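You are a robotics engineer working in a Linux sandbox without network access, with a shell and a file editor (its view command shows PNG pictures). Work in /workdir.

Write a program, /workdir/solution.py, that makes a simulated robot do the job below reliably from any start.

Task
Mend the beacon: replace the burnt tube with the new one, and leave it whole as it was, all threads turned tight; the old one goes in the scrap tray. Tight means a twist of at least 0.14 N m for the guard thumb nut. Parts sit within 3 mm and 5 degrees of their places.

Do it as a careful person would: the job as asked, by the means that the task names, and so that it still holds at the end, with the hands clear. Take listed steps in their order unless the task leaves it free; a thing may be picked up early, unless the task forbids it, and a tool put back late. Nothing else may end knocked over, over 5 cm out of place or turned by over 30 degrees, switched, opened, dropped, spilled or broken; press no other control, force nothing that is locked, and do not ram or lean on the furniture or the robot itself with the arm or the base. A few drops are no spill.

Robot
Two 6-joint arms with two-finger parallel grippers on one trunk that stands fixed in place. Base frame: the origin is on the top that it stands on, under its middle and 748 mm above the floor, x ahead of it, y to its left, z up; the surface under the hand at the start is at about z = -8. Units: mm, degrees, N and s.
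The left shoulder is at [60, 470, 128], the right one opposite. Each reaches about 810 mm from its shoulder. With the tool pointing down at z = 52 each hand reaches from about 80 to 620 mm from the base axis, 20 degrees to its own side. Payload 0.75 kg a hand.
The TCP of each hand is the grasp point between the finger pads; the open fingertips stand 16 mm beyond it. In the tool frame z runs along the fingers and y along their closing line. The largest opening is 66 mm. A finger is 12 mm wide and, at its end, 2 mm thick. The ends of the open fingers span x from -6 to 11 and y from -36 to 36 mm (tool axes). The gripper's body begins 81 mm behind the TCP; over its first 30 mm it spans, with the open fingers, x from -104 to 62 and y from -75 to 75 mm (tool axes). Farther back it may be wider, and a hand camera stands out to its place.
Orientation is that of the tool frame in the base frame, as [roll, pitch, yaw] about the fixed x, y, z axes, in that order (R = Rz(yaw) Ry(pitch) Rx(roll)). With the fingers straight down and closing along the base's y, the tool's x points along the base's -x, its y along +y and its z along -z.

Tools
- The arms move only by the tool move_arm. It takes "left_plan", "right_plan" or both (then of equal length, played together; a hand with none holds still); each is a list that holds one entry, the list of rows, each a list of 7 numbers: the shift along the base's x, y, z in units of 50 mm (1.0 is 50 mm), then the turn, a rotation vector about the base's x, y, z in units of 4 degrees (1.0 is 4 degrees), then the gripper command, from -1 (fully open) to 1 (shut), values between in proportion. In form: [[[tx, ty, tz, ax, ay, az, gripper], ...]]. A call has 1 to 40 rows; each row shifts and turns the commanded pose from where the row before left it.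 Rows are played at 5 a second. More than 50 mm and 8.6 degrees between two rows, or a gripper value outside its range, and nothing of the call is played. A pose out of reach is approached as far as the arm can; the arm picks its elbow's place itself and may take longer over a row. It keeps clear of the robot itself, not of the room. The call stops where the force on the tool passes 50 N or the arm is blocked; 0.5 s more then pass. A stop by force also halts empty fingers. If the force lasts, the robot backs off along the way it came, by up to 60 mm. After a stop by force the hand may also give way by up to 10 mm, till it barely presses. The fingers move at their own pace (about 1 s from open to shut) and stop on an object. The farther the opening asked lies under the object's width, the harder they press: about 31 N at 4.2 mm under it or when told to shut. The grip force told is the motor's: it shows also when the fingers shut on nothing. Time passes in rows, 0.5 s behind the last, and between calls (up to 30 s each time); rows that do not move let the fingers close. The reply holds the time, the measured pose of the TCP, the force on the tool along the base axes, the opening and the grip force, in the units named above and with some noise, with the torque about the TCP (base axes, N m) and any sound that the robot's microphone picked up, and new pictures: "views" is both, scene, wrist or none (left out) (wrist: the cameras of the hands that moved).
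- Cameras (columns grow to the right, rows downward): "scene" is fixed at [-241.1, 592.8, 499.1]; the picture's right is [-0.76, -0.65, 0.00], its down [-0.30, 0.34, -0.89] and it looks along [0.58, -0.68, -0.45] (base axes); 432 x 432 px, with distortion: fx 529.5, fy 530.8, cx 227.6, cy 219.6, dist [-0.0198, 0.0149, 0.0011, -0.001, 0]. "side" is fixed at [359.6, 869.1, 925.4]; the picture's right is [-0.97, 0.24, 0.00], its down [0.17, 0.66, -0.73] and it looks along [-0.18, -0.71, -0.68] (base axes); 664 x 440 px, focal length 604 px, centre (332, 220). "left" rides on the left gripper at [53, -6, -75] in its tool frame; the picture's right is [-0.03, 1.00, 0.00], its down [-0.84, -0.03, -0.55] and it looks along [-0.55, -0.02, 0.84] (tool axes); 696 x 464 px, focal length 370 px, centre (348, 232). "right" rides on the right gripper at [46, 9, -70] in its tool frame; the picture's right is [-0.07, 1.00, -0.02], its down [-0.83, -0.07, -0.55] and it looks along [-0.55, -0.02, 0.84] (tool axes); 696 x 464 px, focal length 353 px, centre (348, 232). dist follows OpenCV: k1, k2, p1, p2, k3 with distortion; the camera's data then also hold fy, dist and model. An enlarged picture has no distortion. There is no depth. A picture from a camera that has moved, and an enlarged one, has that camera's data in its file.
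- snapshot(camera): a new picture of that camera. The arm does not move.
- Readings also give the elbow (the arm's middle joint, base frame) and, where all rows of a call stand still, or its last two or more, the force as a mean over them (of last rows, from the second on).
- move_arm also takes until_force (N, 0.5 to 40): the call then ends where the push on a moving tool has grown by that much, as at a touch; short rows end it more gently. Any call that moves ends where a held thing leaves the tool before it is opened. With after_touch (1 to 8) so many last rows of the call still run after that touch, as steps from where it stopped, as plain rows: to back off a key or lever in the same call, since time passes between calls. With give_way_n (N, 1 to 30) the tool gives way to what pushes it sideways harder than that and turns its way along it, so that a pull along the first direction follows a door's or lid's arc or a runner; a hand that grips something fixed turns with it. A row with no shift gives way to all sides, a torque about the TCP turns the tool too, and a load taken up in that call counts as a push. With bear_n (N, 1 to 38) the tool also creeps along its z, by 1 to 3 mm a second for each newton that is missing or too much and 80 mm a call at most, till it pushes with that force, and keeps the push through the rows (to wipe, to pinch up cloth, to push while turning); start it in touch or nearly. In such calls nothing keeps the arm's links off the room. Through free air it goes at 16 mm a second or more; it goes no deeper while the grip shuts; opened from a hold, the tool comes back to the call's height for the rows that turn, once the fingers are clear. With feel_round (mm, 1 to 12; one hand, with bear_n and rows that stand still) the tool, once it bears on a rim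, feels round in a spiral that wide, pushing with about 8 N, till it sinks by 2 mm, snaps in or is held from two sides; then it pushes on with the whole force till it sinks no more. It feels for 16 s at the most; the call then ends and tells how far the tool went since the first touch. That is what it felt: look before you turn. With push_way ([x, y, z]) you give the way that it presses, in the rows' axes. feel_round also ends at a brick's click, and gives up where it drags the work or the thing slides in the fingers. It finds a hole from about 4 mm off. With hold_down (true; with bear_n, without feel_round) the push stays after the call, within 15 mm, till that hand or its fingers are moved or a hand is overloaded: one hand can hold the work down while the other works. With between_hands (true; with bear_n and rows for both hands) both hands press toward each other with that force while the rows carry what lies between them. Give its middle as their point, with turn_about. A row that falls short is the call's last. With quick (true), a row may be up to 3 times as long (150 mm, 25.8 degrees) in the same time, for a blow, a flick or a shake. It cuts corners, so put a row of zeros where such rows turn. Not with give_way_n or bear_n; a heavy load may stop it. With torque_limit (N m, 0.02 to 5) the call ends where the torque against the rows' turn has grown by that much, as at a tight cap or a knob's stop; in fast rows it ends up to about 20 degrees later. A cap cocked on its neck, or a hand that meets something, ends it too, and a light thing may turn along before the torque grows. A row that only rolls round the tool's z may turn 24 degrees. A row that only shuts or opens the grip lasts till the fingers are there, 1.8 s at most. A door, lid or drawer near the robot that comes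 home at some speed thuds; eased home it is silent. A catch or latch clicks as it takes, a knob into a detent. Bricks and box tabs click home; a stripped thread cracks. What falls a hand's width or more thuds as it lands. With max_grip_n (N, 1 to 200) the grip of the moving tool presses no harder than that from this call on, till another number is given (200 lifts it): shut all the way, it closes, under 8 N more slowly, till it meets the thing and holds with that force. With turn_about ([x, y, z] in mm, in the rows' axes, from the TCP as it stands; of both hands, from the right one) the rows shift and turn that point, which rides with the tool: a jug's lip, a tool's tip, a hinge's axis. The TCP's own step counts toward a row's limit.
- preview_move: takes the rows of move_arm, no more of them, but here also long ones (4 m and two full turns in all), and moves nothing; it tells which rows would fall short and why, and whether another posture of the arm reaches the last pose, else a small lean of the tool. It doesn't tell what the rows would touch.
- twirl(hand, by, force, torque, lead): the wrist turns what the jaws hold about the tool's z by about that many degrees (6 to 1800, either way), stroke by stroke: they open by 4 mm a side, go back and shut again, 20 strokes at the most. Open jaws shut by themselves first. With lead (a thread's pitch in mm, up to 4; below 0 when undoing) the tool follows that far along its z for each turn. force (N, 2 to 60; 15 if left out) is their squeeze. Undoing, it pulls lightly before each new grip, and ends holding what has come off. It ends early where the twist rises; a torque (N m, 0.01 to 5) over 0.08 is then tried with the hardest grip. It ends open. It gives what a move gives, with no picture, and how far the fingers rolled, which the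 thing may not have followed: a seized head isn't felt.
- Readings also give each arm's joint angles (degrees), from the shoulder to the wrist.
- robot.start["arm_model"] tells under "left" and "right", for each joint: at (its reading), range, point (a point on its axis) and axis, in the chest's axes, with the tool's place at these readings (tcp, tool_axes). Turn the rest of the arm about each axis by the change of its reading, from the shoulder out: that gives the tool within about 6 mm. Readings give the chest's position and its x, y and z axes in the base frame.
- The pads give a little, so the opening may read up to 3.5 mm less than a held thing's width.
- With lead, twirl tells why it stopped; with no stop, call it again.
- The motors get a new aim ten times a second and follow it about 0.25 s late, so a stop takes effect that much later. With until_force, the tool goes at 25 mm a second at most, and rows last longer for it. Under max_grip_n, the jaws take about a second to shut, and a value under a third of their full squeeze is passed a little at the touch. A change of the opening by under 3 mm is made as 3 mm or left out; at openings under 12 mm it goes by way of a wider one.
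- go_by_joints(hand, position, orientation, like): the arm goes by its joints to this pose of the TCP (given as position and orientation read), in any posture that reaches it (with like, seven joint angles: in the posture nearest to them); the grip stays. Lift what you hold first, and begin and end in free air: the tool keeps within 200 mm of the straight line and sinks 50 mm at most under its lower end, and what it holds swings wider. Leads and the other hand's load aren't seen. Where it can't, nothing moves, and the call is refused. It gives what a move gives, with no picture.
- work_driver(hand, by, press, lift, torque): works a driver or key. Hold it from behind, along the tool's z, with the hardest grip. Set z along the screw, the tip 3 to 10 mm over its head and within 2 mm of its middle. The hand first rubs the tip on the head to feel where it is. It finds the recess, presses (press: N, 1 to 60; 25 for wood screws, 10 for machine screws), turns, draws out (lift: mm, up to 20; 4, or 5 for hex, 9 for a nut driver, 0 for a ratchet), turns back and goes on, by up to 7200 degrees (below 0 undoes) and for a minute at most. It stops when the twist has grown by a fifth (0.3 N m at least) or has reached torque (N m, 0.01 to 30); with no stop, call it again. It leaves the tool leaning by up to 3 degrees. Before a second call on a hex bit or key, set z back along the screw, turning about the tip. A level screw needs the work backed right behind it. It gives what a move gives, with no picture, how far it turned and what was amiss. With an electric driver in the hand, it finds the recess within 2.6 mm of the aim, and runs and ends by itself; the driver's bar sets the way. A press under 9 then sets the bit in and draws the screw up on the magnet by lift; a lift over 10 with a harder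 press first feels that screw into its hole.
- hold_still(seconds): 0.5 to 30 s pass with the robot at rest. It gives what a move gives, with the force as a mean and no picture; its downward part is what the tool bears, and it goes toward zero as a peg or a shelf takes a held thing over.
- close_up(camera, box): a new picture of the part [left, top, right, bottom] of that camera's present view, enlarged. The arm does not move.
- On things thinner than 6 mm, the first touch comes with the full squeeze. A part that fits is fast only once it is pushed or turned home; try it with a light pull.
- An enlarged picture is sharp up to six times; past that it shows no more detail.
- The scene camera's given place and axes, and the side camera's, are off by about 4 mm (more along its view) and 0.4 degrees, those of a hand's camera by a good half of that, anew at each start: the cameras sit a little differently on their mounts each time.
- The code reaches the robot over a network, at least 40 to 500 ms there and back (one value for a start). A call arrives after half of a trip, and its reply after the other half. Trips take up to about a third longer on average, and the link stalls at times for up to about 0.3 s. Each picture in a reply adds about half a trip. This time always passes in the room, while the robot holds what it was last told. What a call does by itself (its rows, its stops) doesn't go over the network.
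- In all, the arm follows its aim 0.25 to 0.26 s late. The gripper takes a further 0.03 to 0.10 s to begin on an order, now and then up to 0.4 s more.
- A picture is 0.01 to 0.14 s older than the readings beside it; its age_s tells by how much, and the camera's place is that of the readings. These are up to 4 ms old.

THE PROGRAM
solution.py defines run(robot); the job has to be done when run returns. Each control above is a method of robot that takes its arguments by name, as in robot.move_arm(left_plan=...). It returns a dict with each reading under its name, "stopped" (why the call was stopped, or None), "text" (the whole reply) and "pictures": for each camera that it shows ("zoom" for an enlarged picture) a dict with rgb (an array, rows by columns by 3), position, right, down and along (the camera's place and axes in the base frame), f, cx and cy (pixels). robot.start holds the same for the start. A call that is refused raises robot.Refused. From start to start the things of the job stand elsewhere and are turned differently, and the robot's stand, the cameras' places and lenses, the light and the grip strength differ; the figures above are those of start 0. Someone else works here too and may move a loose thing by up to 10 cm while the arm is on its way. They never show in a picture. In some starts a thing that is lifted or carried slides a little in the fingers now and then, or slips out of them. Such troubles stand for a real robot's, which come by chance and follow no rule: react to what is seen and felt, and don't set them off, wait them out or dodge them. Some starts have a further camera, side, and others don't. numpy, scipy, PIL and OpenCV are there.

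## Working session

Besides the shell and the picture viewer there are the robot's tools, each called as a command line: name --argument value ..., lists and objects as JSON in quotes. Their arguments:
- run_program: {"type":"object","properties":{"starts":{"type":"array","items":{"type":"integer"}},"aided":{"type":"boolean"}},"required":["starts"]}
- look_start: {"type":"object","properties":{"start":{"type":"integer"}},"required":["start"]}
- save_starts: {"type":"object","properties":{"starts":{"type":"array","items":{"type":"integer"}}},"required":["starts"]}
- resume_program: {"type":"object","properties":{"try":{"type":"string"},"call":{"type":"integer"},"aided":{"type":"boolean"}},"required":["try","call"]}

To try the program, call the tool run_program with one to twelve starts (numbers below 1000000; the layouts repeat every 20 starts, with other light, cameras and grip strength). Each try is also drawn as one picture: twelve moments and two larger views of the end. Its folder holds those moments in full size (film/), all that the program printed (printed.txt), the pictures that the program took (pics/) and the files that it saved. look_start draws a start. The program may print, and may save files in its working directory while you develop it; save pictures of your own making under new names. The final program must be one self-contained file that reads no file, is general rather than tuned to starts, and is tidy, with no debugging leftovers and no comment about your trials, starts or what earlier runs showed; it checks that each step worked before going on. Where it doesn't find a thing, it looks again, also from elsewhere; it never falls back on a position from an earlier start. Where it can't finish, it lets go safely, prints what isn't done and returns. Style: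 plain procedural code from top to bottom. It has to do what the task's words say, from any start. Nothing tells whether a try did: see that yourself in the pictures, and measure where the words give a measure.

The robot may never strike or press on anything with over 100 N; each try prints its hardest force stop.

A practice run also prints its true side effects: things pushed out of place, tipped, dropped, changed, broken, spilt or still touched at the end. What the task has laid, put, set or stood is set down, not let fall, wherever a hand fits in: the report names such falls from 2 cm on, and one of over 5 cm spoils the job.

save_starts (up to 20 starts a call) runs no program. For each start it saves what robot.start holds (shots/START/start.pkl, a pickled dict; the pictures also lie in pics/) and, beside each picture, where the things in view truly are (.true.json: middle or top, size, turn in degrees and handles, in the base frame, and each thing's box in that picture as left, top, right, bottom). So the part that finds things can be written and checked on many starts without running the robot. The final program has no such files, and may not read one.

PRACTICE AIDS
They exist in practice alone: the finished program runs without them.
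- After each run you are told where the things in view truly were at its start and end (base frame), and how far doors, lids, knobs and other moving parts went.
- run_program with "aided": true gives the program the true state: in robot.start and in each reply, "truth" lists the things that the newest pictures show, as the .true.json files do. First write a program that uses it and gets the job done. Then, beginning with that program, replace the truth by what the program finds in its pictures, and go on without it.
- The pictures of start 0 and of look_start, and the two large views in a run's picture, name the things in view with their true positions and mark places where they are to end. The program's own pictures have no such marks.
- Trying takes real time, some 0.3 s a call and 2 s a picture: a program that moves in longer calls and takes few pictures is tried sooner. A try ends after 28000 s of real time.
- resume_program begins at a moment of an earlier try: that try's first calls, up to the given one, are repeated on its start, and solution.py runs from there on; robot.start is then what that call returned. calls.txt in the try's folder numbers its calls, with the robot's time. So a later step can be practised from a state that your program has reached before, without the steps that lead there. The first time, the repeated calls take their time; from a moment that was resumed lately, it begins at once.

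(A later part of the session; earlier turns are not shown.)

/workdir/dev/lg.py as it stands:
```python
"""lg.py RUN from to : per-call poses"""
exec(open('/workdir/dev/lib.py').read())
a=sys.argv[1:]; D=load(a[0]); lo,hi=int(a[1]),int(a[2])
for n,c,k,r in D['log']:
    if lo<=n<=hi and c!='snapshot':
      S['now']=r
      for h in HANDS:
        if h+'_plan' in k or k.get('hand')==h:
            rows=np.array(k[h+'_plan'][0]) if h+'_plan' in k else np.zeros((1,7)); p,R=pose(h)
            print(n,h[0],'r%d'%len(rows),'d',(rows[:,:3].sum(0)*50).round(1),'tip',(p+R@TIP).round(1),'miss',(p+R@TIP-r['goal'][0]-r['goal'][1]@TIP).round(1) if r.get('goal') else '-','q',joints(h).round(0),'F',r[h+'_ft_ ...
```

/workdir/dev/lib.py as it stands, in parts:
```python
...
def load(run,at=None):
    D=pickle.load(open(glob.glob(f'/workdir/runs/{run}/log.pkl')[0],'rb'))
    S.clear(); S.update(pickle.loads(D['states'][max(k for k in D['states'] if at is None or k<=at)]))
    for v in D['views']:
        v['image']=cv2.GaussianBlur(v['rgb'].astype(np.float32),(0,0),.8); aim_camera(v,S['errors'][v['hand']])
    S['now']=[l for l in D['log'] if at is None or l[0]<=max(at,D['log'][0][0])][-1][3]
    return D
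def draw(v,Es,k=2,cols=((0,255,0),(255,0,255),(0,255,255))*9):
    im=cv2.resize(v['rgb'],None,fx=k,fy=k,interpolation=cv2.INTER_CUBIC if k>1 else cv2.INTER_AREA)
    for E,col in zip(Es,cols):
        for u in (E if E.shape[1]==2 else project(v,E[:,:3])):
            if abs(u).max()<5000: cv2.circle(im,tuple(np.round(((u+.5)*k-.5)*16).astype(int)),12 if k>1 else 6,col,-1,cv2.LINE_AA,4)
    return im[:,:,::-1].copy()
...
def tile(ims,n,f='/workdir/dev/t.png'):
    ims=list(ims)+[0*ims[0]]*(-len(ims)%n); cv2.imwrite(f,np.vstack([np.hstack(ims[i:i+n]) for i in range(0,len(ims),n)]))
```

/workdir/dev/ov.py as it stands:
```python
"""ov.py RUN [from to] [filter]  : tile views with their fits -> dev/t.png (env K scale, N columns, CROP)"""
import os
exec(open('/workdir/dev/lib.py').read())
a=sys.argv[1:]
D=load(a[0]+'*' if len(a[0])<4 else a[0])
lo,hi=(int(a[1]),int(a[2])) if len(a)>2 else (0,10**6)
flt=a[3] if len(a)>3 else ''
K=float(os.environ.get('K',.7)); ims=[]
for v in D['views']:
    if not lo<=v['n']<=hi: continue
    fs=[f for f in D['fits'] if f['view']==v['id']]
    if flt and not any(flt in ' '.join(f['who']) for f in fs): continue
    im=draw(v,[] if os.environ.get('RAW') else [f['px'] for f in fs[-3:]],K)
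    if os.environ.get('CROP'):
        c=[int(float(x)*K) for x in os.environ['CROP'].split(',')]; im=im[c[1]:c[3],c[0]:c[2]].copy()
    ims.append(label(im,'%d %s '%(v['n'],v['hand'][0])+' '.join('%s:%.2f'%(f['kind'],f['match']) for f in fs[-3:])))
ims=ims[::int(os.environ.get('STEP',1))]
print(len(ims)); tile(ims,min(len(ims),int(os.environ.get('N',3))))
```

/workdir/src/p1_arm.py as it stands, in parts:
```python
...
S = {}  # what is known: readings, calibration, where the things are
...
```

```bash
cd /workdir && grep -v "see(\|follow_base({..})" runs/019_start14/printed.txt | sed -n 4,75p | cut -c1-130; python dev/lg.py 019_start2 54 126
```

```text
[52 82s] MARK stand_tube()
[56 94s]   find(right new tube) -> <tube [347.9 -34.5  13.4] yaw 144.1 tilt 102.4 m 0.94>
[65 105s]   close_on(right <tube [348.6 -34.9  12.9] yaw 144.1 tilt 102.1 m 0.91> [365.44 -46.46  21.23]) -> True
[67 106s]   check_hold(right {..}) -> True
[67 106s]   standing_place(right) -> <tube [140.   90.    5.1] yaw 161.0 tilt 37.0 m -1.00>
[69 113s]   check_hold(right {..}) -> True
[79 123s]   set_down(right new tube <tube [140.   90.    5.1] yaw 161.0 tilt 37.0 m -1.00>) -> None
[84 134s]   find(left new tube) -> <tube [140.6  90.9  13.9] yaw -20.4 tilt 103.0 m 0.87>
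[96 151s]   close_on(left <tube [140.9  90.2  13.1] yaw -20.0 tilt 102.5 m 0.89> [121.69  97.34  21.2 ]) -> True
[98 152s]   check_hold(left {..}) -> True
[98 152s]   standing_place(left) -> <tube [140.  110.    5.1] yaw -121.7 tilt 37.0 m -1.00>
[100 156s]   check_hold(left {..}) -> True
[111 167s]   set_down(left new tube <tube [140.  110.    5.1] yaw -121.7 tilt 37.0 m -1.00>) -> None
[114 172s]   find(left new tube) -> <tube [145.8 113.6  13.5] yaw 46.6 tilt 103.0 m 0.97>
[124 185s]   close_on(left <tube [145.8 113.9  12.8] yaw 47.5 tilt 101.7 m 0.73> [135.06 102.48  21.97]) -> True
[126 186s]   check_hold(left {..}) -> True
[126 186s]   standing_place(left) -> <tube [140.  110.    5.1] yaw 139.8 tilt 37.0 m -1.00>
[128 191s]   check_hold(left {..}) -> True
[139 201s]   set_down(left new tube <tube [140.  110.    5.1] yaw 139.8 tilt 37.0 m -1.00>) -> None
[142 205s]   find(left new tube) -> <tube [140.8 108.6   6. ] yaw 148.3 tilt 41.9 m 0.85>
[153 219s]   close_on(left <tube [140.7 108.2   5.3] yaw 141.0 tilt 40.0 m 0.72> [130.25 115.35  26.09]) -> True
[155 221s]   check_hold(left {..}) -> True
[155 221s]   standing_place(left) -> <tube [140.  110.    4.4] yaw -166.4 tilt 0.0 m -1.00>
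[157 224s]   check_hold(left {..}) -> True
[167 233s]   set_down(left new tube <tube [140.  110.    4.4] yaw -166.4 tilt 0.0 m -1.00>) -> None
[170 238s]   find(left new tube) -> <tube [141.5 108.9   4.4] yaw -166.4 tilt 0.0 m 0.59>
[170 238s]   stand_tube() -> None
[170 238s] MARK unscrew(60)
[182 250s]   follow_base({..} (<nut [287.2 120.9  34.4] yaw -96.7 tilt 0.0 m 0.75>)) -> True
[182 250s]   nut_rise({..} 60 0) -> [ 1.45 -0.4  -2.27]
[184 258s]   follow_base({..} (<nut [288.8 120.1  35. ] yaw -97.4 tilt 0.0 m 0.76>)) -> True
[184 258s]   nut_rise({..} 60 0.53) -> [ 1.68  0.32 -1.78]
[187 268s]   follow_base({..} (<nut [285.9 119.9  35.7] yaw -97.2 tilt 0.0 m 0.79>)) -> True
[187 268s]   nut_rise({..} 60 1.06) -> [ 1.26  0.17 -1.75]
[190 277s]   follow_base({..} (<nut [284.2 119.9  36.2] yaw -97.2 tilt 0.0 m 0.71>)) -> True
[190 277s]   nut_rise({..} 60 1.59) -> [ 1.21  0.26 -1.5 ]
[194 288s]   follow_base({..} (<nut [283.5 120.5  39.7] yaw -97.6 tilt 0.0 m 0.53>)) -> True
[194 288s]   nut_rise({..} 60 2.12) -> [-0.97  0.16  2.73]
[199 299s]   follow_base({..} (<nut [280.2 118.8  37.7] yaw -97.9 tilt 0.0 m 0.76>)) -> True
[199 299s]   nut_rise({..} 60 2.65) -> [ 0.25 -0.22  1.46]
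[203 309s]   follow_base({..} (<nut [275.8 117.8  38. ] yaw -99.3 tilt 0.0 m 0.77>)) -> True
[203 309s]   nut_rise({..} 60 3.18) -> [ 0.27 -0.44  1.97]
[206 318s]   follow_base({..} (<nut [276.  117.2  38.9] yaw -100.5 tilt 0.0 m 0.73>)) -> True
[206 318s]   nut_rise({..} 60 3.71) -> [0.74 0.36 2.2 ]
[209 328s]   follow_base({..} (<nut [271.9 117.4  39.6] yaw -101.0 tilt 0.0 m 0.71>)) -> True
[209 328s]   nut_rise({..} 60 4.24) -> [ 0.57 -0.3   3.28]
[213 338s]   follow_base({..} (<nut [268.  116.8  40.3] yaw -102.2 tilt 0.0 m 0.72>)) -> True
[213 338s]   nut_rise({..} 60 4.77) -> [ 0.41 -0.24  4.13]
[216 348s]   follow_base({..} (<nut [267.3 116.7  40.7] yaw -102.6 tilt 0.0 m 0.78>)) -> True
[216 348s]   nut_rise({..} 60 5.30) -> [ 0.79 -0.08  4.25]
[219 357s]   follow_base({..} (<nut [265.3 116.7  41.2] yaw -102.8 tilt 0.0 m 0.73>)) -> False
[219 357s]   nut_rise({..} 60 5.30) -> [ 1.26 -1.96  4.73]
[226 364s]   check_hold(left {..}) -> True
[226 364s]   parking_place(left nut) -> <nut [175.  175.   -7.2] yaw 137.2 tilt 0.0 m -1.00>
[230 370s]   check_hold(left {..}) -> True
[238 378s]   set_down(left nut 1 <nut [175.  175.   -7.2] yaw 137.2 tilt 0.0 m -1.00>) -> None
[238 378s]   unscrew(60) -> None
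[238 378s] MARK unscrew(-60)
[245 386s]   follow_base({..} () 120) -> True
[256 399s]   follow_base({..} (<nut [273.  266.8  36.4] yaw -135.3 tilt 0.0 m 0.72>)) -> True
[256 399s]   nut_rise({..} -60 0) -> [ 0.84 -0.36 -0.33]
[258 408s]   follow_base({..} (<nut [274.2 265.1  37.1] yaw -135.0 tilt 0.0 m 0.77>)) -> True
[258 408s]   nut_rise({..} -60 0.53) -> [ 0.89 -0.43  0.17]
[261 417s]   follow_base({..} (<nut [273.9 265.1  37.6] yaw -135.8 tilt 0.0 m 0.71>)) -> True
[261 417s]   nut_rise({..} -60 1.06) -> [ 0.89 -0.41  0.85]
[268 430s]   follow_base({..} (<nut [273.7 265.5  38.1] yaw -135.7 tilt 0.0 m 0.75>)) -> True
[268 430s]   nut_rise({..} -60 1.59) -> [ 0.83 -0.45  1.4 ]
[272 441s]   follow_base({..} (<nut [273.7 265.7  38.6] yaw -135.6 tilt 0.0 m 0.73>)) -> True
[272 441s]   nut_rise({..} -60 2.12) -> [ 0.82 -0.43  1.99]
[275 450s]   follow_base({..} (<nut [275.3 264.3  39.4] yaw -135.5 tilt 0.0 m 0.74>)) -> True
[275 450s]   nut_rise({..} -60 2.65) -> [ 0.81 -0.37  2.65]
[278 459s]   follow_base({..} (<nut [276.2 263.3  39.9] yaw -136.3 tilt 0.0 m 0.74>)) -> True
54 l r10 d [  51.4   95.3 -222. ] tip [376.9 475.3  98.6] miss [-2.7  1.8  0.1] q [  0.  -1. 116.  -0.  49.   2.] F [0.8, -0.8, 2.2] T 0.1 w 66.0 0.0  
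56 l r2 d [0. 0. 0.] tip [376.8 476.   98.1] miss - q [  0.  -1. 116.   0.  49.   2.] F [0.4, -0.6, 3.2] T 0.04 w 37.0 0.0  
57 l r15 d [ 56.5 -35.2 -44. ] tip [431.8 452.1  53.4] miss [ 0.7 -1.6 -0.2] q [-11.  20. 100.  15.  58.  87.] F [-5.5, 1.5, -0.4] T 0.09 w 37.0 0.0  
59 l r1 d [-3.5  5.2  0.3] tip [430.9 452.7  53. ] miss [ 0.  -1.2 -0.4] q [-11.  21. 100.  15.  58.  88.] F [-1.0, -0.7, -1.0] T 0.0 w 37.0 0.0  
60 l r2 d [ -1.5   1.4 -18. ] tip [431.2 451.8  39.6] miss [ 0.4 -2.1 -1.4] q [-11.  22. 101.  15.  56.  87.] F [0.4, -0.4, 2.2] T -0.03 w 37.0 0.0  
61 l r1 d [ -0.4   2.  -12.1] tip [430.8 453.3  28.5] miss [-0.  -0.7  0.9] q [-11.  23. 102.  15.  54.  86.] F [1.2, -0.8, 1.5] T 0.0 w 37.0 0.2  
62 l r1 d [ -0.1   0.6 -11.7] tip [430.7 455.3  17.5] miss [-0.1  1.4  0.7] q [-11.  24. 103.  16.  52.  86.] F [0.4, -1.1, 2.9] T -0.06 w 37.0 0.1  
63 l r1 d [ 1.7 -6.3  0.7] tip [430.4 454.3  15.9] miss [-0.4  0.4 -0.9] q [-11.  24. 103.  16.  52.  85.] F [-0.6, 1.1, 1.9] T -0.07 w 37.0 0.1  
64 l r1 d [-2.3  1.6 -6.8] tip [429.5 453.7  11.1] miss [-1.3 -0.2  0.1] q [-11.  25. 103.  16.  51.  85.] F [1.7, -0.6, 2.9] T 0.08 w 37.0 0.1  
65 l r1 d [ 1.5  3.  -2.2] tip [430.9 454.9   7.2] miss [ 0.   1.  -1.6] q [-11.  25. 103.  16.  50.  85.] F [1.2, -0.7, 1.9] T -0.05 w 37.0 0.1  
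66 l r2 d [0. 0. 0.] tip [430.  455.3   5.9] miss - q [-11.  25. 104.  16.  50.  85.] F [1.3, -0.3, 2.0] T -0.08 w 20.9 17.4  
67 l r3 d [ 4.8 -1.7 33. ] tip [429.9 454.8  29.4] miss [-0.1 -0.4 -1.5] q [-11.  23. 102.  15.  54.  87.] F [0.0, -0.3, -4.6] T 0.04 w 20.9 17.7  
69 l r3 d [-1.2  0.4 42.9] tip [430.7 454.9  73.3] miss [0.8 0.1 1.6] q [-11.  19.  98.  14.  62.  89.] F [-0.6, 0.2, -3.6] T 0.0 w 20.9 17.3  
70 l r11 d [-138.5 -260.6  -13.3] tip [293.4 181.5  73.6] miss [-0.2  2.9 -0.7] q [-25.  24. 108. -58.  68. 129.] F [0.2, -0.3, 3.1] T -0.01 w 20.9 17.5  
71 l r3 d [  1.   -2.1 -39.3] tip [295.  178.1  33.3] miss [ 1.4 -0.5 -3. ] q [-25.  30. 108. -61.  65. 137.] F [1.4, 1.5, 2.5] T -0.05 w 20.9 17.2  
73 l r1 d [-1.3  1.  -8.2] tip [294.3 178.8  26.7] miss [ 0.5 -0.1  1.5] q [-25.  31. 109. -61.  64. 138.] F [1.3, 0.6, 1.9] T -0.04 w 20.9 17.9  
74 l r1 d [ 2.5  0.4 -5.4] tip [292.2 178.9  19.3] miss [-1.6  0.  -1.3] q [-25.  32. 109. -62.  64. 139.] F [-4.7, 2.1, 1.8] T 0.06 w 20.9 18.0  
75 l r1 d [ 2.9  1.3 -2.5] tip [292.4 179.2  17.2] miss [-1.3  0.4  0.4] q [-25.  33. 109. -62.  63. 140.] F [-3.5, 0.9, 2.2] T -0.03 w 20.9 17.9  
76 l r1 d [ 1.1 -0.5 -2.5] tip [294.1 178.2  15.3] miss [ 0.3 -0.6  0.6] q [-25.  33. 109. -62.  63. 140.] F [-2.6, 2.0, 2.8] T -0.06 w 20.9 17.7  
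77 l r1 d [-0.5  1.1 -2.9] tip [294.3 178.1  15.3] miss [ 0.5 -0.8  2.5] q [-25.  33. 109. -63.  63. 140.] F [-3.5, 0.5, 5.5] T -0.14 w 20.9 17.7  
78 l r1 d [-0.5  0.7 -2.6] tip [294.2 178.2  15.2] miss [ 0.5 -0.7  2.5] q [-25.  33. 109. -62.  63. 140.] F [-3.8, 2.4, 11.2] T 0.12 w 20.9 17.9  
79 l r1 d [ 0.9 -1.6  5.4] tip [294.1 178.2  15.3] miss - q [-25.  33. 109. -62.  63. 140.] F [-4.7, 1.8, 4.7] T 0.11 w 20.9 17.3  
80 l r2 d [0. 0. 0.] tip [294.2 178.6  14.8] miss - q [-25.  33. 109. -62.  63. 141.] F [-2.4, 1.4, 1.8] T 0.01 w 37.0 0.1  
81 l r3 d [ 0.3 -0.6 19.4] tip [294.6 178.3  27.8] miss [ 0.5 -0.3  1. ] q [-25.  31. 109. -62.  64. 139.] F [2.1, -1.3, -4.0] T 0.04 w 37.0 0.1  
82 l r3 d [-3.  -1.7 40.8] tip [291.2 180.3  65.9] miss [-2.9  1.7 -1.5] q [-25.  25. 108. -59.  68. 132.] F [0.4, 0.3, -4.7] T 0.02 w 37.0 0.1  
83 l r2 d [0. 0. 0.] tip [291.4 180.2  67. ] miss - q [-25.  25. 108. -59.  68. 132.] F [2.2, -1.3, -3.4] T -0.02 w 66.0 0.1  
84 l r13 d [-23.5   3.1  58.1] tip [279.9 195.2 120.8] miss [ 1.3 -3.6  0.5] q [-52.  13.  94.  -0.  71.   2.] F [4.1, -4.0, 1.1] T -0.06 w 66.0 0.2  
86 l r2 d [0. 0. 0.] tip [280.  195.3 120.8] miss - q [-52.  13.  94.  -0.  71.   2.] F [3.6, -5.1, 0.7] T -0.01 w 37.0 0.1  
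87 l r11 d [ 11.3 -10.3 -71.1] tip [294.6 187.5  58.7] miss [-1.2  0.8  1. ] q [-54.  21.  97.   5.  62.  69.] F [1.1, 0.0, 2.9] T 0.13 w 37.0 0.1  
89 l r1 d [ 5.9 -3.7  4.4] tip [294.9 186.   57.9] miss [-0.7 -0.8 -0.7] q [-54.  21.  97.   4.  62.  69.] F [-3.7, 4.0, 0.9] T 0.04 w 37.0 0.0  
90 l r2 d [ -2.6   5.4 -16.7] tip [296.1 188.1  45.8] miss [ 0.5  1.2 -0.1] q [-54.  23.  97.   5.  60.  68.] F [-0.1, -0.2, 1.4] T -0.04 w 37.0 0.0  
91 l r1 d [ -2.4  -2.6 -12.1] tip [294.9 187.6  34.8] miss [-0.7  0.8  1. ] q [-54.  23.  99.   5.  58.  68.] F [0.6, -0.7, 2.0] T 0.07 w 37.0 0.0  
92 l r1 d [  2.7   0.7 -12.2] tip [295.1 186.5  23.5] miss [-0.5 -0.3  0.8] q [-54.  25.  99.   5.  56.  68.] F [-0.4, -0.9, 2.0] T 0.08 w 37.0 0.0  
93 l r1 d [ 0.5  0.4 -3. ] tip [295.  186.7  20. ] miss [-0.6 -0.2 -0.6] q [-54.  25. 100.   5.  55.  68.] F [0.3, -0.6, 2.7] T -0.08 w 37.0 0.1  
94 l r1 d [ 0.6  0.2 -5.1] tip [296.1 186.2  13.5] miss [ 0.4 -0.6 -1.5] q [-54.  26. 100.   5.  54.  68.] F [0.8, -1.8, 1.7] T -0.06 w 37.0 0.0  
95 l r1 d [-2.4 -1.  -1. ] tip [294.8 187.8  12.4] miss [-0.9  1.  -0.2] q [-54.  26. 100.   5.  54.  68.] F [-0.5, -0.2, 2.6] T 0.07 w 37.0 0.1  
96 l r2 d [0. 0. 0.] tip [294.6 188.2  12.3] miss - q [-54.  26. 100.   5.  55.  68.] F [-0.4, 2.8, 3.1] T -0.03 w 29.2 19.3  
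97 l r2 d [0. 0. 0.] tip [294.2 188.7  12.2] miss - q [-54.  26. 100.   5.  55.  68.] F [-2.1, 0.6, -0.2] T 0.01 w 36.3 0.0  
98 l r3 d [ 2.2 -4.2 24.1] tip [295.9 187.3  24. ] miss [ 1.7 -1.4 -0.2] q [-54.  25.  99.   5.  57.  68.] F [-0.2, -0.3, -4.6] T 0.03 w 36.3 0.2  
99 l r3 d [-1.4  3.1 34.7] tip [293.2 188.4  60.5] miss [-1.  -0.3  2.2] q [-54.  21.  96.   4.  63.  69.] F [0.3, -1.0, -3.9] T 0.06 w 36.3 0.1  
100 l r2 d [0. 0. 0.] tip [293.7 187.8  61.2] miss - q [-54.  21.  96.   4.  63.  69.] F [0.6, -1.3, -3.5] T 0.0 w 66.0 0.0  
101 l r11 d [-11.9  16.8  60.2] tip [277.5 201.6 119.9] miss [0.7 0.1 0. ] q [-52.  12.  95.  -0.  71.   2.] F [0.4, -1.2, -2.7] T -0.12 w 66.0 0.0  
103 l r2 d [0. 0. 0.] tip [277.4 201.7 120.4] miss - q [-52.  12.  95.  -0.  71.   2.] F [-0.5, -0.4, -2.9] T -0.09 w 37.0 0.0  
104 l r11 d [ 16.9 -19.4 -72.3] tip [299.2 185.7  55.3] miss [-0.4  0.3 -2.5] q [-53.  22.  96.   5.  62.  64.] F [-1.8, 3.4, 1.5] T 0.09 w 37.0 0.2  
106 l r2 d [  0.1   2.6 -14.7] tip [300.4 183.9  43.8] miss [ 0.8 -1.6  0.5] q [-53.  24.  96.   5.  60.  64.] F [-1.0, -0.7, 1.6] T 0.09 w 37.0 0.0  
107 l r1 d [ -0.6   1.7 -12.1] tip [299.3 185.1  32.4] miss [-0.3 -0.3  0.6] q [-54.  24.  98.   5.  58.  64.] F [0.3, -0.4, 3.4] T 0.08 w 37.0 0.0  
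108 l r1 d [  0.6   0.5 -11.6] tip [298.4 185.8  20.6] miss [-1.2  0.4 -0.3] q [-53.  26.  98.   5.  57.  64.] F [0.8, -0.6, 2.2] T -0.03 w 37.0 0.0  
109 l r1 d [ 1.7  0.1 -5. ] tip [300.7 185.   14.8] miss [ 1.2 -0.5 -0.8] q [-53.  26.  99.   5.  55.  64.] F [-0.6, -1.2, 2.2] T 0.12 w 37.0 0.0  
110 l r1 d [-3.4 -1.4 -2. ] tip [300.3 186.   13.2] miss [0.7 0.5 0.4] q [-53.  27.  99.   5.  55.  64.] F [-0.1, -0.8, 2.6] T -0.08 w 37.0 0.1  
111 l r2 d [0. 0. 0.] tip [299.6 185.9  12.3] miss - q [-53.  27.  99.   5.  55.  64.] F [1.5, -0.8, 4.1] T -0.05 w 21.4 19.3  
112 l r3 d [ 2.1 -4.1 36. ] tip [298.4 187.1  35.6] miss [-1.1  1.3 -1.8] q [-53.  24.  97.   5.  59.  64.] F [1.1, -0.4, -3.3] T 0.07 w 21.4 19.3  
114 l r7 d [11.1 23.6 -3. ] tip [301.9 190.9  40.3] miss [1.8 0.2 1.9] q [-29.  24. 107. -47.  58. 125.] F [5.4, -2.8, -2.7] T -0.01 w 21.2 18.9  
116 l r2 d [ -5.   -0.8 -15.4] tip [299.1 191.4  32.2] miss [-1.3  0.2 -0.1] q [-29.  24. 109. -48.  56. 128.] F [1.3, -0.3, 2.7] T -0.01 w 21.2 18.6  
117 l r1 d [ 1.2 -0.2 -8.2] tip [301.3 192.1  23.2] miss [ 0.9  0.8 -0.9] q [-29.  25. 109. -48.  55. 128.] F [-1.4, 0.7, 0.8] T 0.02 w 21.2 19.3  
118 l r1 d [-0.8 -0.7 -2.6] tip [299.9 192.   20.3] miss [-0.5  0.7 -0.4] q [-29.  26. 109. -48.  55. 128.] F [0.4, 1.5, 2.3] T -0.07 w 21.2 19.4  
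119 l r1 d [ 3.5  2.1 -2.6] tip [301.1 190.4  18.9] miss [ 0.7 -0.9  1. ] q [-29.  26. 109. -49.  55. 129.] F [0.7, -1.9, 1.3] T -0.01 w 21.2 19.1  
120 l r1 d [-3.4 -1.4 -2.7] tip [301.3 190.7  16.5] miss [ 0.9 -0.6  0.2] q [-29.  26. 109. -49.  54. 129.] F [0.3, 0.4, 2.0] T 0.02 w 21.2 19.7  
121 l r1 d [ 0.1  1.3 -1.7] tip [301.3 190.5  16.4] miss [ 0.9 -0.8  1.7] q [-29.  26. 109. -49.  54. 130.] F [0.8, 1.1, 6.2] T 0.09 w 21.2 19.6  
122 l r1 d [ 0.1  1.7 -1.7] tip [301.3 190.6  16.5] miss [ 0.9 -0.7  1.7] q [-29.  26. 109. -49.  54. 130.] F [2.9, -1.3, 7.3] T -0.05 w 21.2 18.8  
123 l r1 d [ 1.6 -1.5  3.5] tip [301.3 190.6  16.5] miss - q [-29.  26. 109. -49.  54. 130.] F [0.5, -1.0, 3.8] T 0.09 w 21.2 19.3  
124 l r2 d [0. 0. 0.] tip [301.  191.   16.4] miss - q [-29.  26. 109. -49.  54. 130.] F [0.1, 0.2, -0.1] T -0.02 w 36.1 0.1  
125 l r3 d [ 4.7 -3.  22.5] tip [300.8 190.8  28.6] miss [-0.2 -0.2  0.2] q [-29.  25. 109. -48.  56. 128.] F [0.3, 0.9, -4.6] T 0.02 w 36.1 0.0  
126 l r3 d [-2.  -0.6 42.1] tip [301.8 189.8  69.7] miss [ 0.7 -1.3  0.2] q [-29.  20. 106. -45.  61. 121.] F [1.0, -0.3, -4.4] T -0.02 w 36.1 0.1  
```

```bash
cd /workdir && K=.8 N=4 CROP=150,30,600,360 python dev/ov.py 019_start14 66 204; python dev/lg.py 019_start14 171 226
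```

```text
23
171 l r2 d [0. 0. 0.] tip [134.8 131.6 125.1] miss - q [-76.  11.  95.  -3.  72.  -3.] F [1.9, -4.6, 0.8] T -0.08 w 28.6 0.2  
172 l r7 d [158.1 -24.8 -54.3] tip [286.  110.3  72.8] miss [-0.1  2.1  0.2] q [-58.  31.  79.  -0.  73.  33.] F [-3.5, 4.5, -0.6] T 0.08 w 28.6 0.1  
174 l r2 d [-0.1 15.4 -6.6] tip [287.6 123.3  61.1] miss [-0.3  0.4 -1.6] q [-57.  30.  83.  -0.  71.  35.] F [3.2, -5.5, 0.0] T 0.07 w 28.6 0.0  
175 l r1 d [ -2.2  -0.9 -14.3] tip [288.1 122.9  56.4] miss [0.2 0.  0.3] q [-57.  30.  84.  -0.  69.  35.] F [1.1, 0.1, 2.5] T -0.04 w 28.6 0.1  
176 l r1 d [-0.  -0.3 -5. ] tip [287.6 123.7  50.3] miss [-0.3  0.8 -1.1] q [-57.  31.  84.  -0.  69.  35.] F [-0.3, 0.0, 1.9] T 0.05 w 28.6 0.0  
177 l r1 d [ 0.9 -0.3 -5. ] tip [288.5 122.4  46.1] miss [ 0.6 -0.5  0.8] q [-57.  31.  84.  -0.  68.  35.] F [0.0, -0.8, 1.7] T 0.04 w 28.6 0.1  
178 l r1 d [-2.  -0.4 -3.4] tip [288.7 122.1  42.6] miss [ 0.8 -0.8 -0.1] q [-57.  32.  84.  -0.  67.  35.] F [0.1, -0.5, 2.4] T 0.03 w 28.6 0.0  
179 l r4 d [-0.2 -0.3  8.3] tip [288.  123.   41.5] miss [-0.9  0.4 -1.2] q [-57.  31.  85.  -0.  67.  55.] F [3.3, -5.8, -0.9] T 0.13 w 28.6 0.1  
180 l r1 d [ 5.7 -1.3 -2.3] tip [288.2 121.1  43.5] miss [-0.8 -1.4  0.9] q [-57.  31.  84.  -0.  67.  55.] F [-2.7, 3.6, 0.7] T 0.01 w 28.6 0.0  
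181 l r1 d [ 0.8  1.3 -0.9] tip [289.4 122.5  43.4] miss [ 0.5 -0.1  0.8] q [-57.  31.  84.  -0.  67.  55.] F [-2.9, 4.3, -0.9] T -0.08 w 28.6 0.0  
183 l r36 d [0. 0. 0.] tip [290.1 121.3  43.7] miss - q [-57.  32.  84.  -1.  68.  55.] F [-1.5, 1.8, 0.0] T 0.05 w 28.3 0.2  
185 l r1 d [-4.3  0.5  4.8] tip [289.5 122.8  42. ] miss [-0.5  0.  -1.6] q [-57.  32.  84.  -0.  67.  55.] F [3.3, -5.4, -0.5] T 0.09 w 28.3 0.1  
186 l r36 d [0. 0. 0.] tip [286.6 121.1  43.5] miss - q [-57.  31.  84.  -0.  67.  55.] F [2.9, -6.0, -0.7] T 0.07 w 28.3 0.1  
188 l r1 d [-0.1  2.2  2.7] tip [286.3 122.6  44.8] miss [-0.8  0.4 -0. ] q [-57.  31.  84.  -0.  68.  55.] F [3.2, -5.6, -1.2] T -0.02 w 28.3 0.1  
189 l r36 d [0. 0. 0.] tip [286.4 123.9  45.6] miss - q [-57.  31.  85.  -0.  68.  54.] F [2.7, -4.9, -1.1] T 0.1 w 27.9 0.0  
191 l r1 d [-4.4 -3.3  0.8] tip [286.2 123.   45.9] miss [0.9 0.9 0.3] q [-57.  31.  85.  -0.  67.  55.] F [4.7, -5.6, -1.3] T 0.08 w 27.9 0.0  
192 l r1 d [ 0.9 -3.6 -3.6] tip [286.  121.4  46.1] miss [ 0.6 -0.7  0.5] q [-57.  31.  85.  -0.  67.  55.] F [-3.0, 4.9, -1.5] T 0.03 w 27.9 0.1  
193 l r36 d [0. 0. 0.] tip [283.3 116.3  48.2] miss - q [-58.  31.  84.  -0.  68.  55.] F [-1.3, 1.9, 0.3] T 0.07 w 28.9 0.2  
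195 l r1 d [ 0.4  5.2 -6.2] tip [283.7 119.5  45.7] miss [-0.8 -1.   0.3] q [-58.  31.  84.  -0.  67.  55.] F [-0.7, 0.1, 1.6] T -0.01 w 28.9 0.1  
196 l r1 d [ 0.8  1.  -0.3] tip [285.  121.5  44.8] miss [ 0.5  1.1 -0.6] q [-57.  31.  84.  -0.  68.  55.] F [-0.2, 0.5, 2.0] T 0.0 w 28.9 0.1  
197 l r1 d [-2.2 -7.5  5. ] tip [284.8 120.1  46.3] miss [ 0.3 -0.3  0.9] q [-58.  31.  84.  -0.  68.  55.] F [-1.1, 4.1, 0.4] T -0.06 w 28.9 0.1  
198 l r36 d [0. 0. 0.] tip [282.4 114.5  46.9] miss - q [-58.  31.  84.  -0.  68.  54.] F [-0.4, -0.1, -0.1] T 0.08 w 28.9 0.0  
200 l r1 d [-0.2  4.   4. ] tip [282.5 118.7  45.5] miss [ 0.8 -1.2  0.3] q [-58.  31.  84.  -0.  67.  56.] F [3.0, -6.4, -1.3] T 0.07 w 28.9 0.1  
201 l r1 d [-4.6 -1.3 -0.4] tip [281.4 120.3  44.7] miss [-0.4  0.4 -0.4] q [-58.  31.  85.  -0.  67.  56.] F [4.3, -5.2, -0.7] T -0.08 w 28.9 0.0  
202 l r36 d [0. 0. 0.] tip [277.1 118.2  45.3] miss - q [-59.  31.  85.   0.  67.  55.] F [1.6, -3.5, -1.5] T 0.07 w 28.1 0.0  
204 l r1 d [ 1.  -1.  -2.2] tip [276.7 118.7  45.3] miss [-0.9 -0.2 -0.2] q [-59.  31.  85.   0.  67.  56.] F [-1.7, 2.2, -1.5] T 0.03 w 28.1 0.1  
205 l r36 d [0. 0. 0.] tip [278.2 117.1  47. ] miss - q [-59.  31.  85.  -0.  67.  57.] F [-0.2, -1.1, -0.7] T 0.08 w 28.1 0.0  
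207 l r1 d [-5.3  0.   4.2] tip [277.1 119.3  45.8] miss [-0.   0.4 -0.9] q [-59.  31.  85.   0.  67.  57.] F [4.3, -4.6, -0.1] T 0.07 w 28.1 0.1  
208 l r36 d [0. 0. 0.] tip [273.6 117.2  48.3] miss - q [-59.  30.  85.   0.  68.  58.] F [0.9, -2.5, -0.6] T 0.04 w 28.2 0.0  
210 l r1 d [1.1 1.5 1. ] tip [274.9 118.4  47.6] miss [ 1.2 -0.3  0.8] q [-59.  30.  85.  -0.  67.  58.] F [3.1, -6.7, -1.0] T 0.06 w 28.2 0.0  
211 l r1 d [-5.1 -2.  -1. ] tip [273.3 118.3  46.6] miss [-0.3 -0.4 -0.2] q [-59.  30.  86.  -0.  67.  58.] F [4.2, -4.4, -1.7] T -0.05 w 28.2 0.0  
212 l r36 d [0. 0. 0.] tip [269.4 116.1  48. ] miss - q [-60.  30.  86.   0.  67.  57.] F [1.4, -4.6, -1.0] T 0.1 w 28.1 0.0  
214 l r1 d [-0.7  2.5 -4.6] tip [269.6 118.2  47.9] miss [-0.1  0.2  0.8] q [-60.  30.  86.   0.  67.  58.] F [0.3, -1.8, 0.3] T 0.11 w 28.1 0.1  
215 l r36 d [0. 0. 0.] tip [269.6 119.2  48. ] miss - q [-60.  30.  86.   0.  68.  58.] F [-1.7, 0.8, -0.4] T 0.08 w 28.2 0.1  
217 l r1 d [-1.2 -1.2  5.5] tip [269.2 118.2  47.8] miss [ 0.3 -0.1 -0.2] q [-60.  30.  86.  -0.  67.  58.] F [2.9, -5.6, -1.1] T 0.08 w 28.2 0.0  
218 l r36 d [0. 0. 0.] tip [267.6 118.2  49.6] miss - q [-60.  29.  86.  -0.  67.  58.] F [1.0, -1.1, -0.9] T 0.05 w 28.5 0.0  
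220 l r4 d [ 2.5 -2.8 -6.2] tip [268.7 116.6  46.9] miss [ 1.1 -0.8 -1. ] q [-60.  30.  86.  -0.  67.  38.] F [-1.4, -0.1, 0.3] T -0.1 w 28.5 0.0  
221 l r1 d [-6.7  1.   6.7] tip [266.8 118.2  48.1] miss [-0.8  0.8  0.2] q [-60.  30.  86.   0.  67.  37.] F [4.0, -5.8, -1.6] T -0.03 w 28.5 0.1  
222 l r1 d [ 5.4 -0.6 -5.8] tip [266.9 117.7  48.5] miss [-0.7  0.2  0.6] q [-60.  30.  86.   0.  68.  37.] F [-3.2, 5.2, -0.2] T 0.05 w 28.5 0.0  
223 l r2 d [0. 0. 0.] tip [266.2 118.   48.2] miss - q [-60.  30.  86.  -0.  68.  38.] F [-1.2, 3.3, 2.1] T 0.05 w 20.6 18.1  
224 l r1 d [ 2.   0.1 12.2] tip [266.2 118.   48.4] miss [-1.4  0.5 -3.8] q [-60.  30.  86.  -0.  68.  38.] F [0.6, -0.7, -8.1] T 0.03 w 20.6 17.9  
225 l r1 d [ 1.2 -0.2  4.1] tip [265.9 118.3  49. ] miss [-1.7  0.8 -3.4] q [-60.  30.  86.  -0.  68.  38.] F [-1.2, -2.0, -9.1] T -0.02 w 20.6 18.3  
```

View /workdir/dev/t.png

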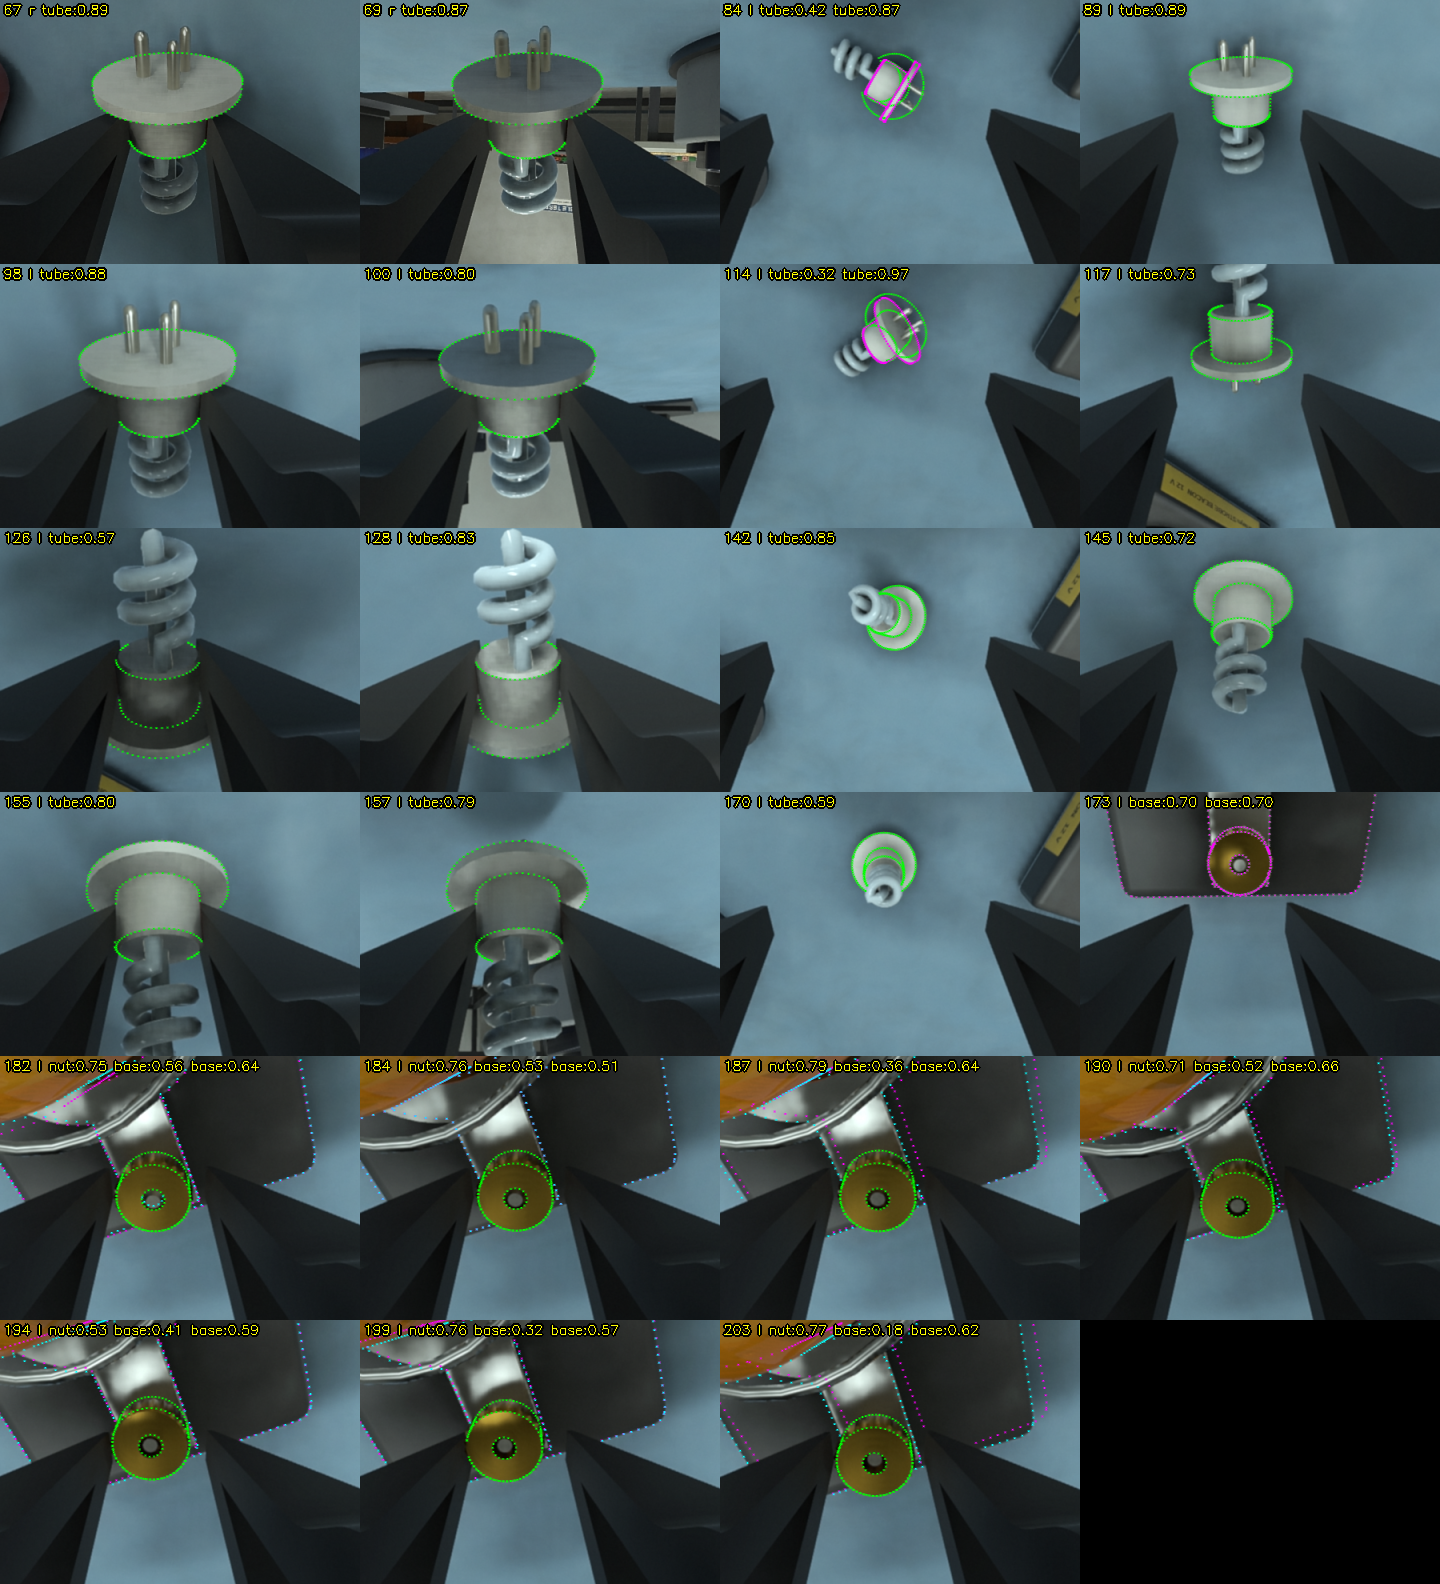

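```bash
cd /workdir
python - <<'E'
import json,glob
for s in range(20):
    T={}
    for f in glob.glob(f'/workdir/shots/{s}/pics/*.true.json'):
        d=json.load(open(f))
        for t in (d if isinstance(d,list) else d.get('things',[])): T[t['name']]=t
    print(s,[(n,T[n].get('size')) for n in ('scrap tray','beacon base','new tube') if n in T])
print(T.get('scrap tray'),T.get('scrap'))
E
python - <<'E'
exec(open('/workdir/dev/lib.py').read())
ims=[]
for run in ('019_start14','019_start2'):
    D=load(run)
    ims+=[draw(v,[],.7) for v in D['views'] if v['hand']=='right' and v['n']<27][::2]
tile(ims,3)
E
```

```text
0 []
1 [('scrap tray', [133.0, 116.0, 33.0]), ('beacon base', [154.0, 98.0, 55.0]), ('new tube', [38.0, 38.0, 60.0])]
2 [('scrap tray', [146.0, 108.0, 38.0]), ('beacon base', [153.0, 97.0, 54.0]), ('new tube', [38.0, 38.0, 59.0])]
3 [('scrap tray', [144.0, 107.0, 37.0]), ('beacon base', [159.0, 101.0, 56.0]), ('new tube', [39.0, 39.0, 62.0])]
4 [('scrap tray', [144.0, 118.0, 36.0]), ('beacon base', [156.0, 100.0, 56.0]), ('new tube', [39.0, 39.0, 61.0])]
5 [('scrap tray', [148.0, 108.0, 34.0]), ('beacon base', [158.0, 101.0, 56.0]), ('new tube', [39.0, 39.0, 61.0])]
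6 [('scrap tray', [131.0, 105.0, 34.0]), ('beacon base', [160.0, 102.0, 57.0]), ('new tube', [40.0, 40.0, 62.0])]
7 [('scrap tray', [146.0, 106.0, 34.0]), ('beacon base', [156.0, 99.0, 55.0]), ('new tube', [39.0, 39.0, 61.0])]
8 [('scrap tray', [147.0, 103.0, 38.0]), ('beacon base', [154.0, 98.0, 55.0]), ('new tube', [38.0, 38.0, 60.0])]
9 [('scrap tray', [137.0, 105.0, 33.0]), ('beacon base', [154.0, 98.0, 55.0]), ('new tube', [38.0, 38.0, 60.0])]
10 [('scrap tray', [143.0, 104.0, 32.0]), ('beacon base', [165.0, 105.0, 59.0]), ('new tube', [41.0, 41.0, 64.0])]
11 [('beacon base', [158.0, 101.0, 56.0]), ('new tube', [39.0, 39.0, 61.0])]
12 [('beacon base', [156.0, 99.0, 55.0]), ('new tube', [39.0, 39.0, 60.0])]
13 [('scrap tray', [143.0, 110.0, 35.0]), ('beacon base', [160.0, 102.0, 57.0]), ('new tube', [40.0, 40.0, 62.0])]
14 [('scrap tray', [138.0, 103.0, 32.0]), ('beacon base', [164.0, 104.0, 58.0]), ('new tube', [41.0, 41.0, 64.0])]
15 [('scrap tray', [136.0, 113.0, 37.0]), ('beacon base', [159.0, 101.0, 56.0]), ('new tube', [39.0, 39.0, 62.0])]
16 [('scrap tray', [139.0, 116.0, 35.0]), ('beacon base', [156.0, 99.0, 55.0]), ('new tube', [39.0, 39.0, 60.0])]
17 [('scrap tray', [132.0, 109.0, 35.0]), ('beacon base', [159.0, 101.0, 57.0]), ('new tube', [40.0, 40.0, 62.0])]
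18 [('scrap tray', [150.0, 114.0, 35.0]), ('beacon base', [153.0, 97.0, 54.0]), ('new tube', [38.0, 38.0, 59.0])]
19 [('scrap tray', [145.0, 118.0, 34.0]), ('beacon base', [156.0, 99.0, 55.0]), ('new tube', [39.0, 39.0, 60.0])]
{'name': 'scrap tray', 'centre': [204.0, -252.0, 15.0], 'size': [145.0, 118.0, 34.0], 'yaw': -109.0, 'tilt': 0, 'foot_top_z': [-2.0, 32.0]} {'name': 'scrap', 'top': [204.0, -252.0, 2.0], 'size': [139.0, 112.0], 'yaw': -109.0}
```

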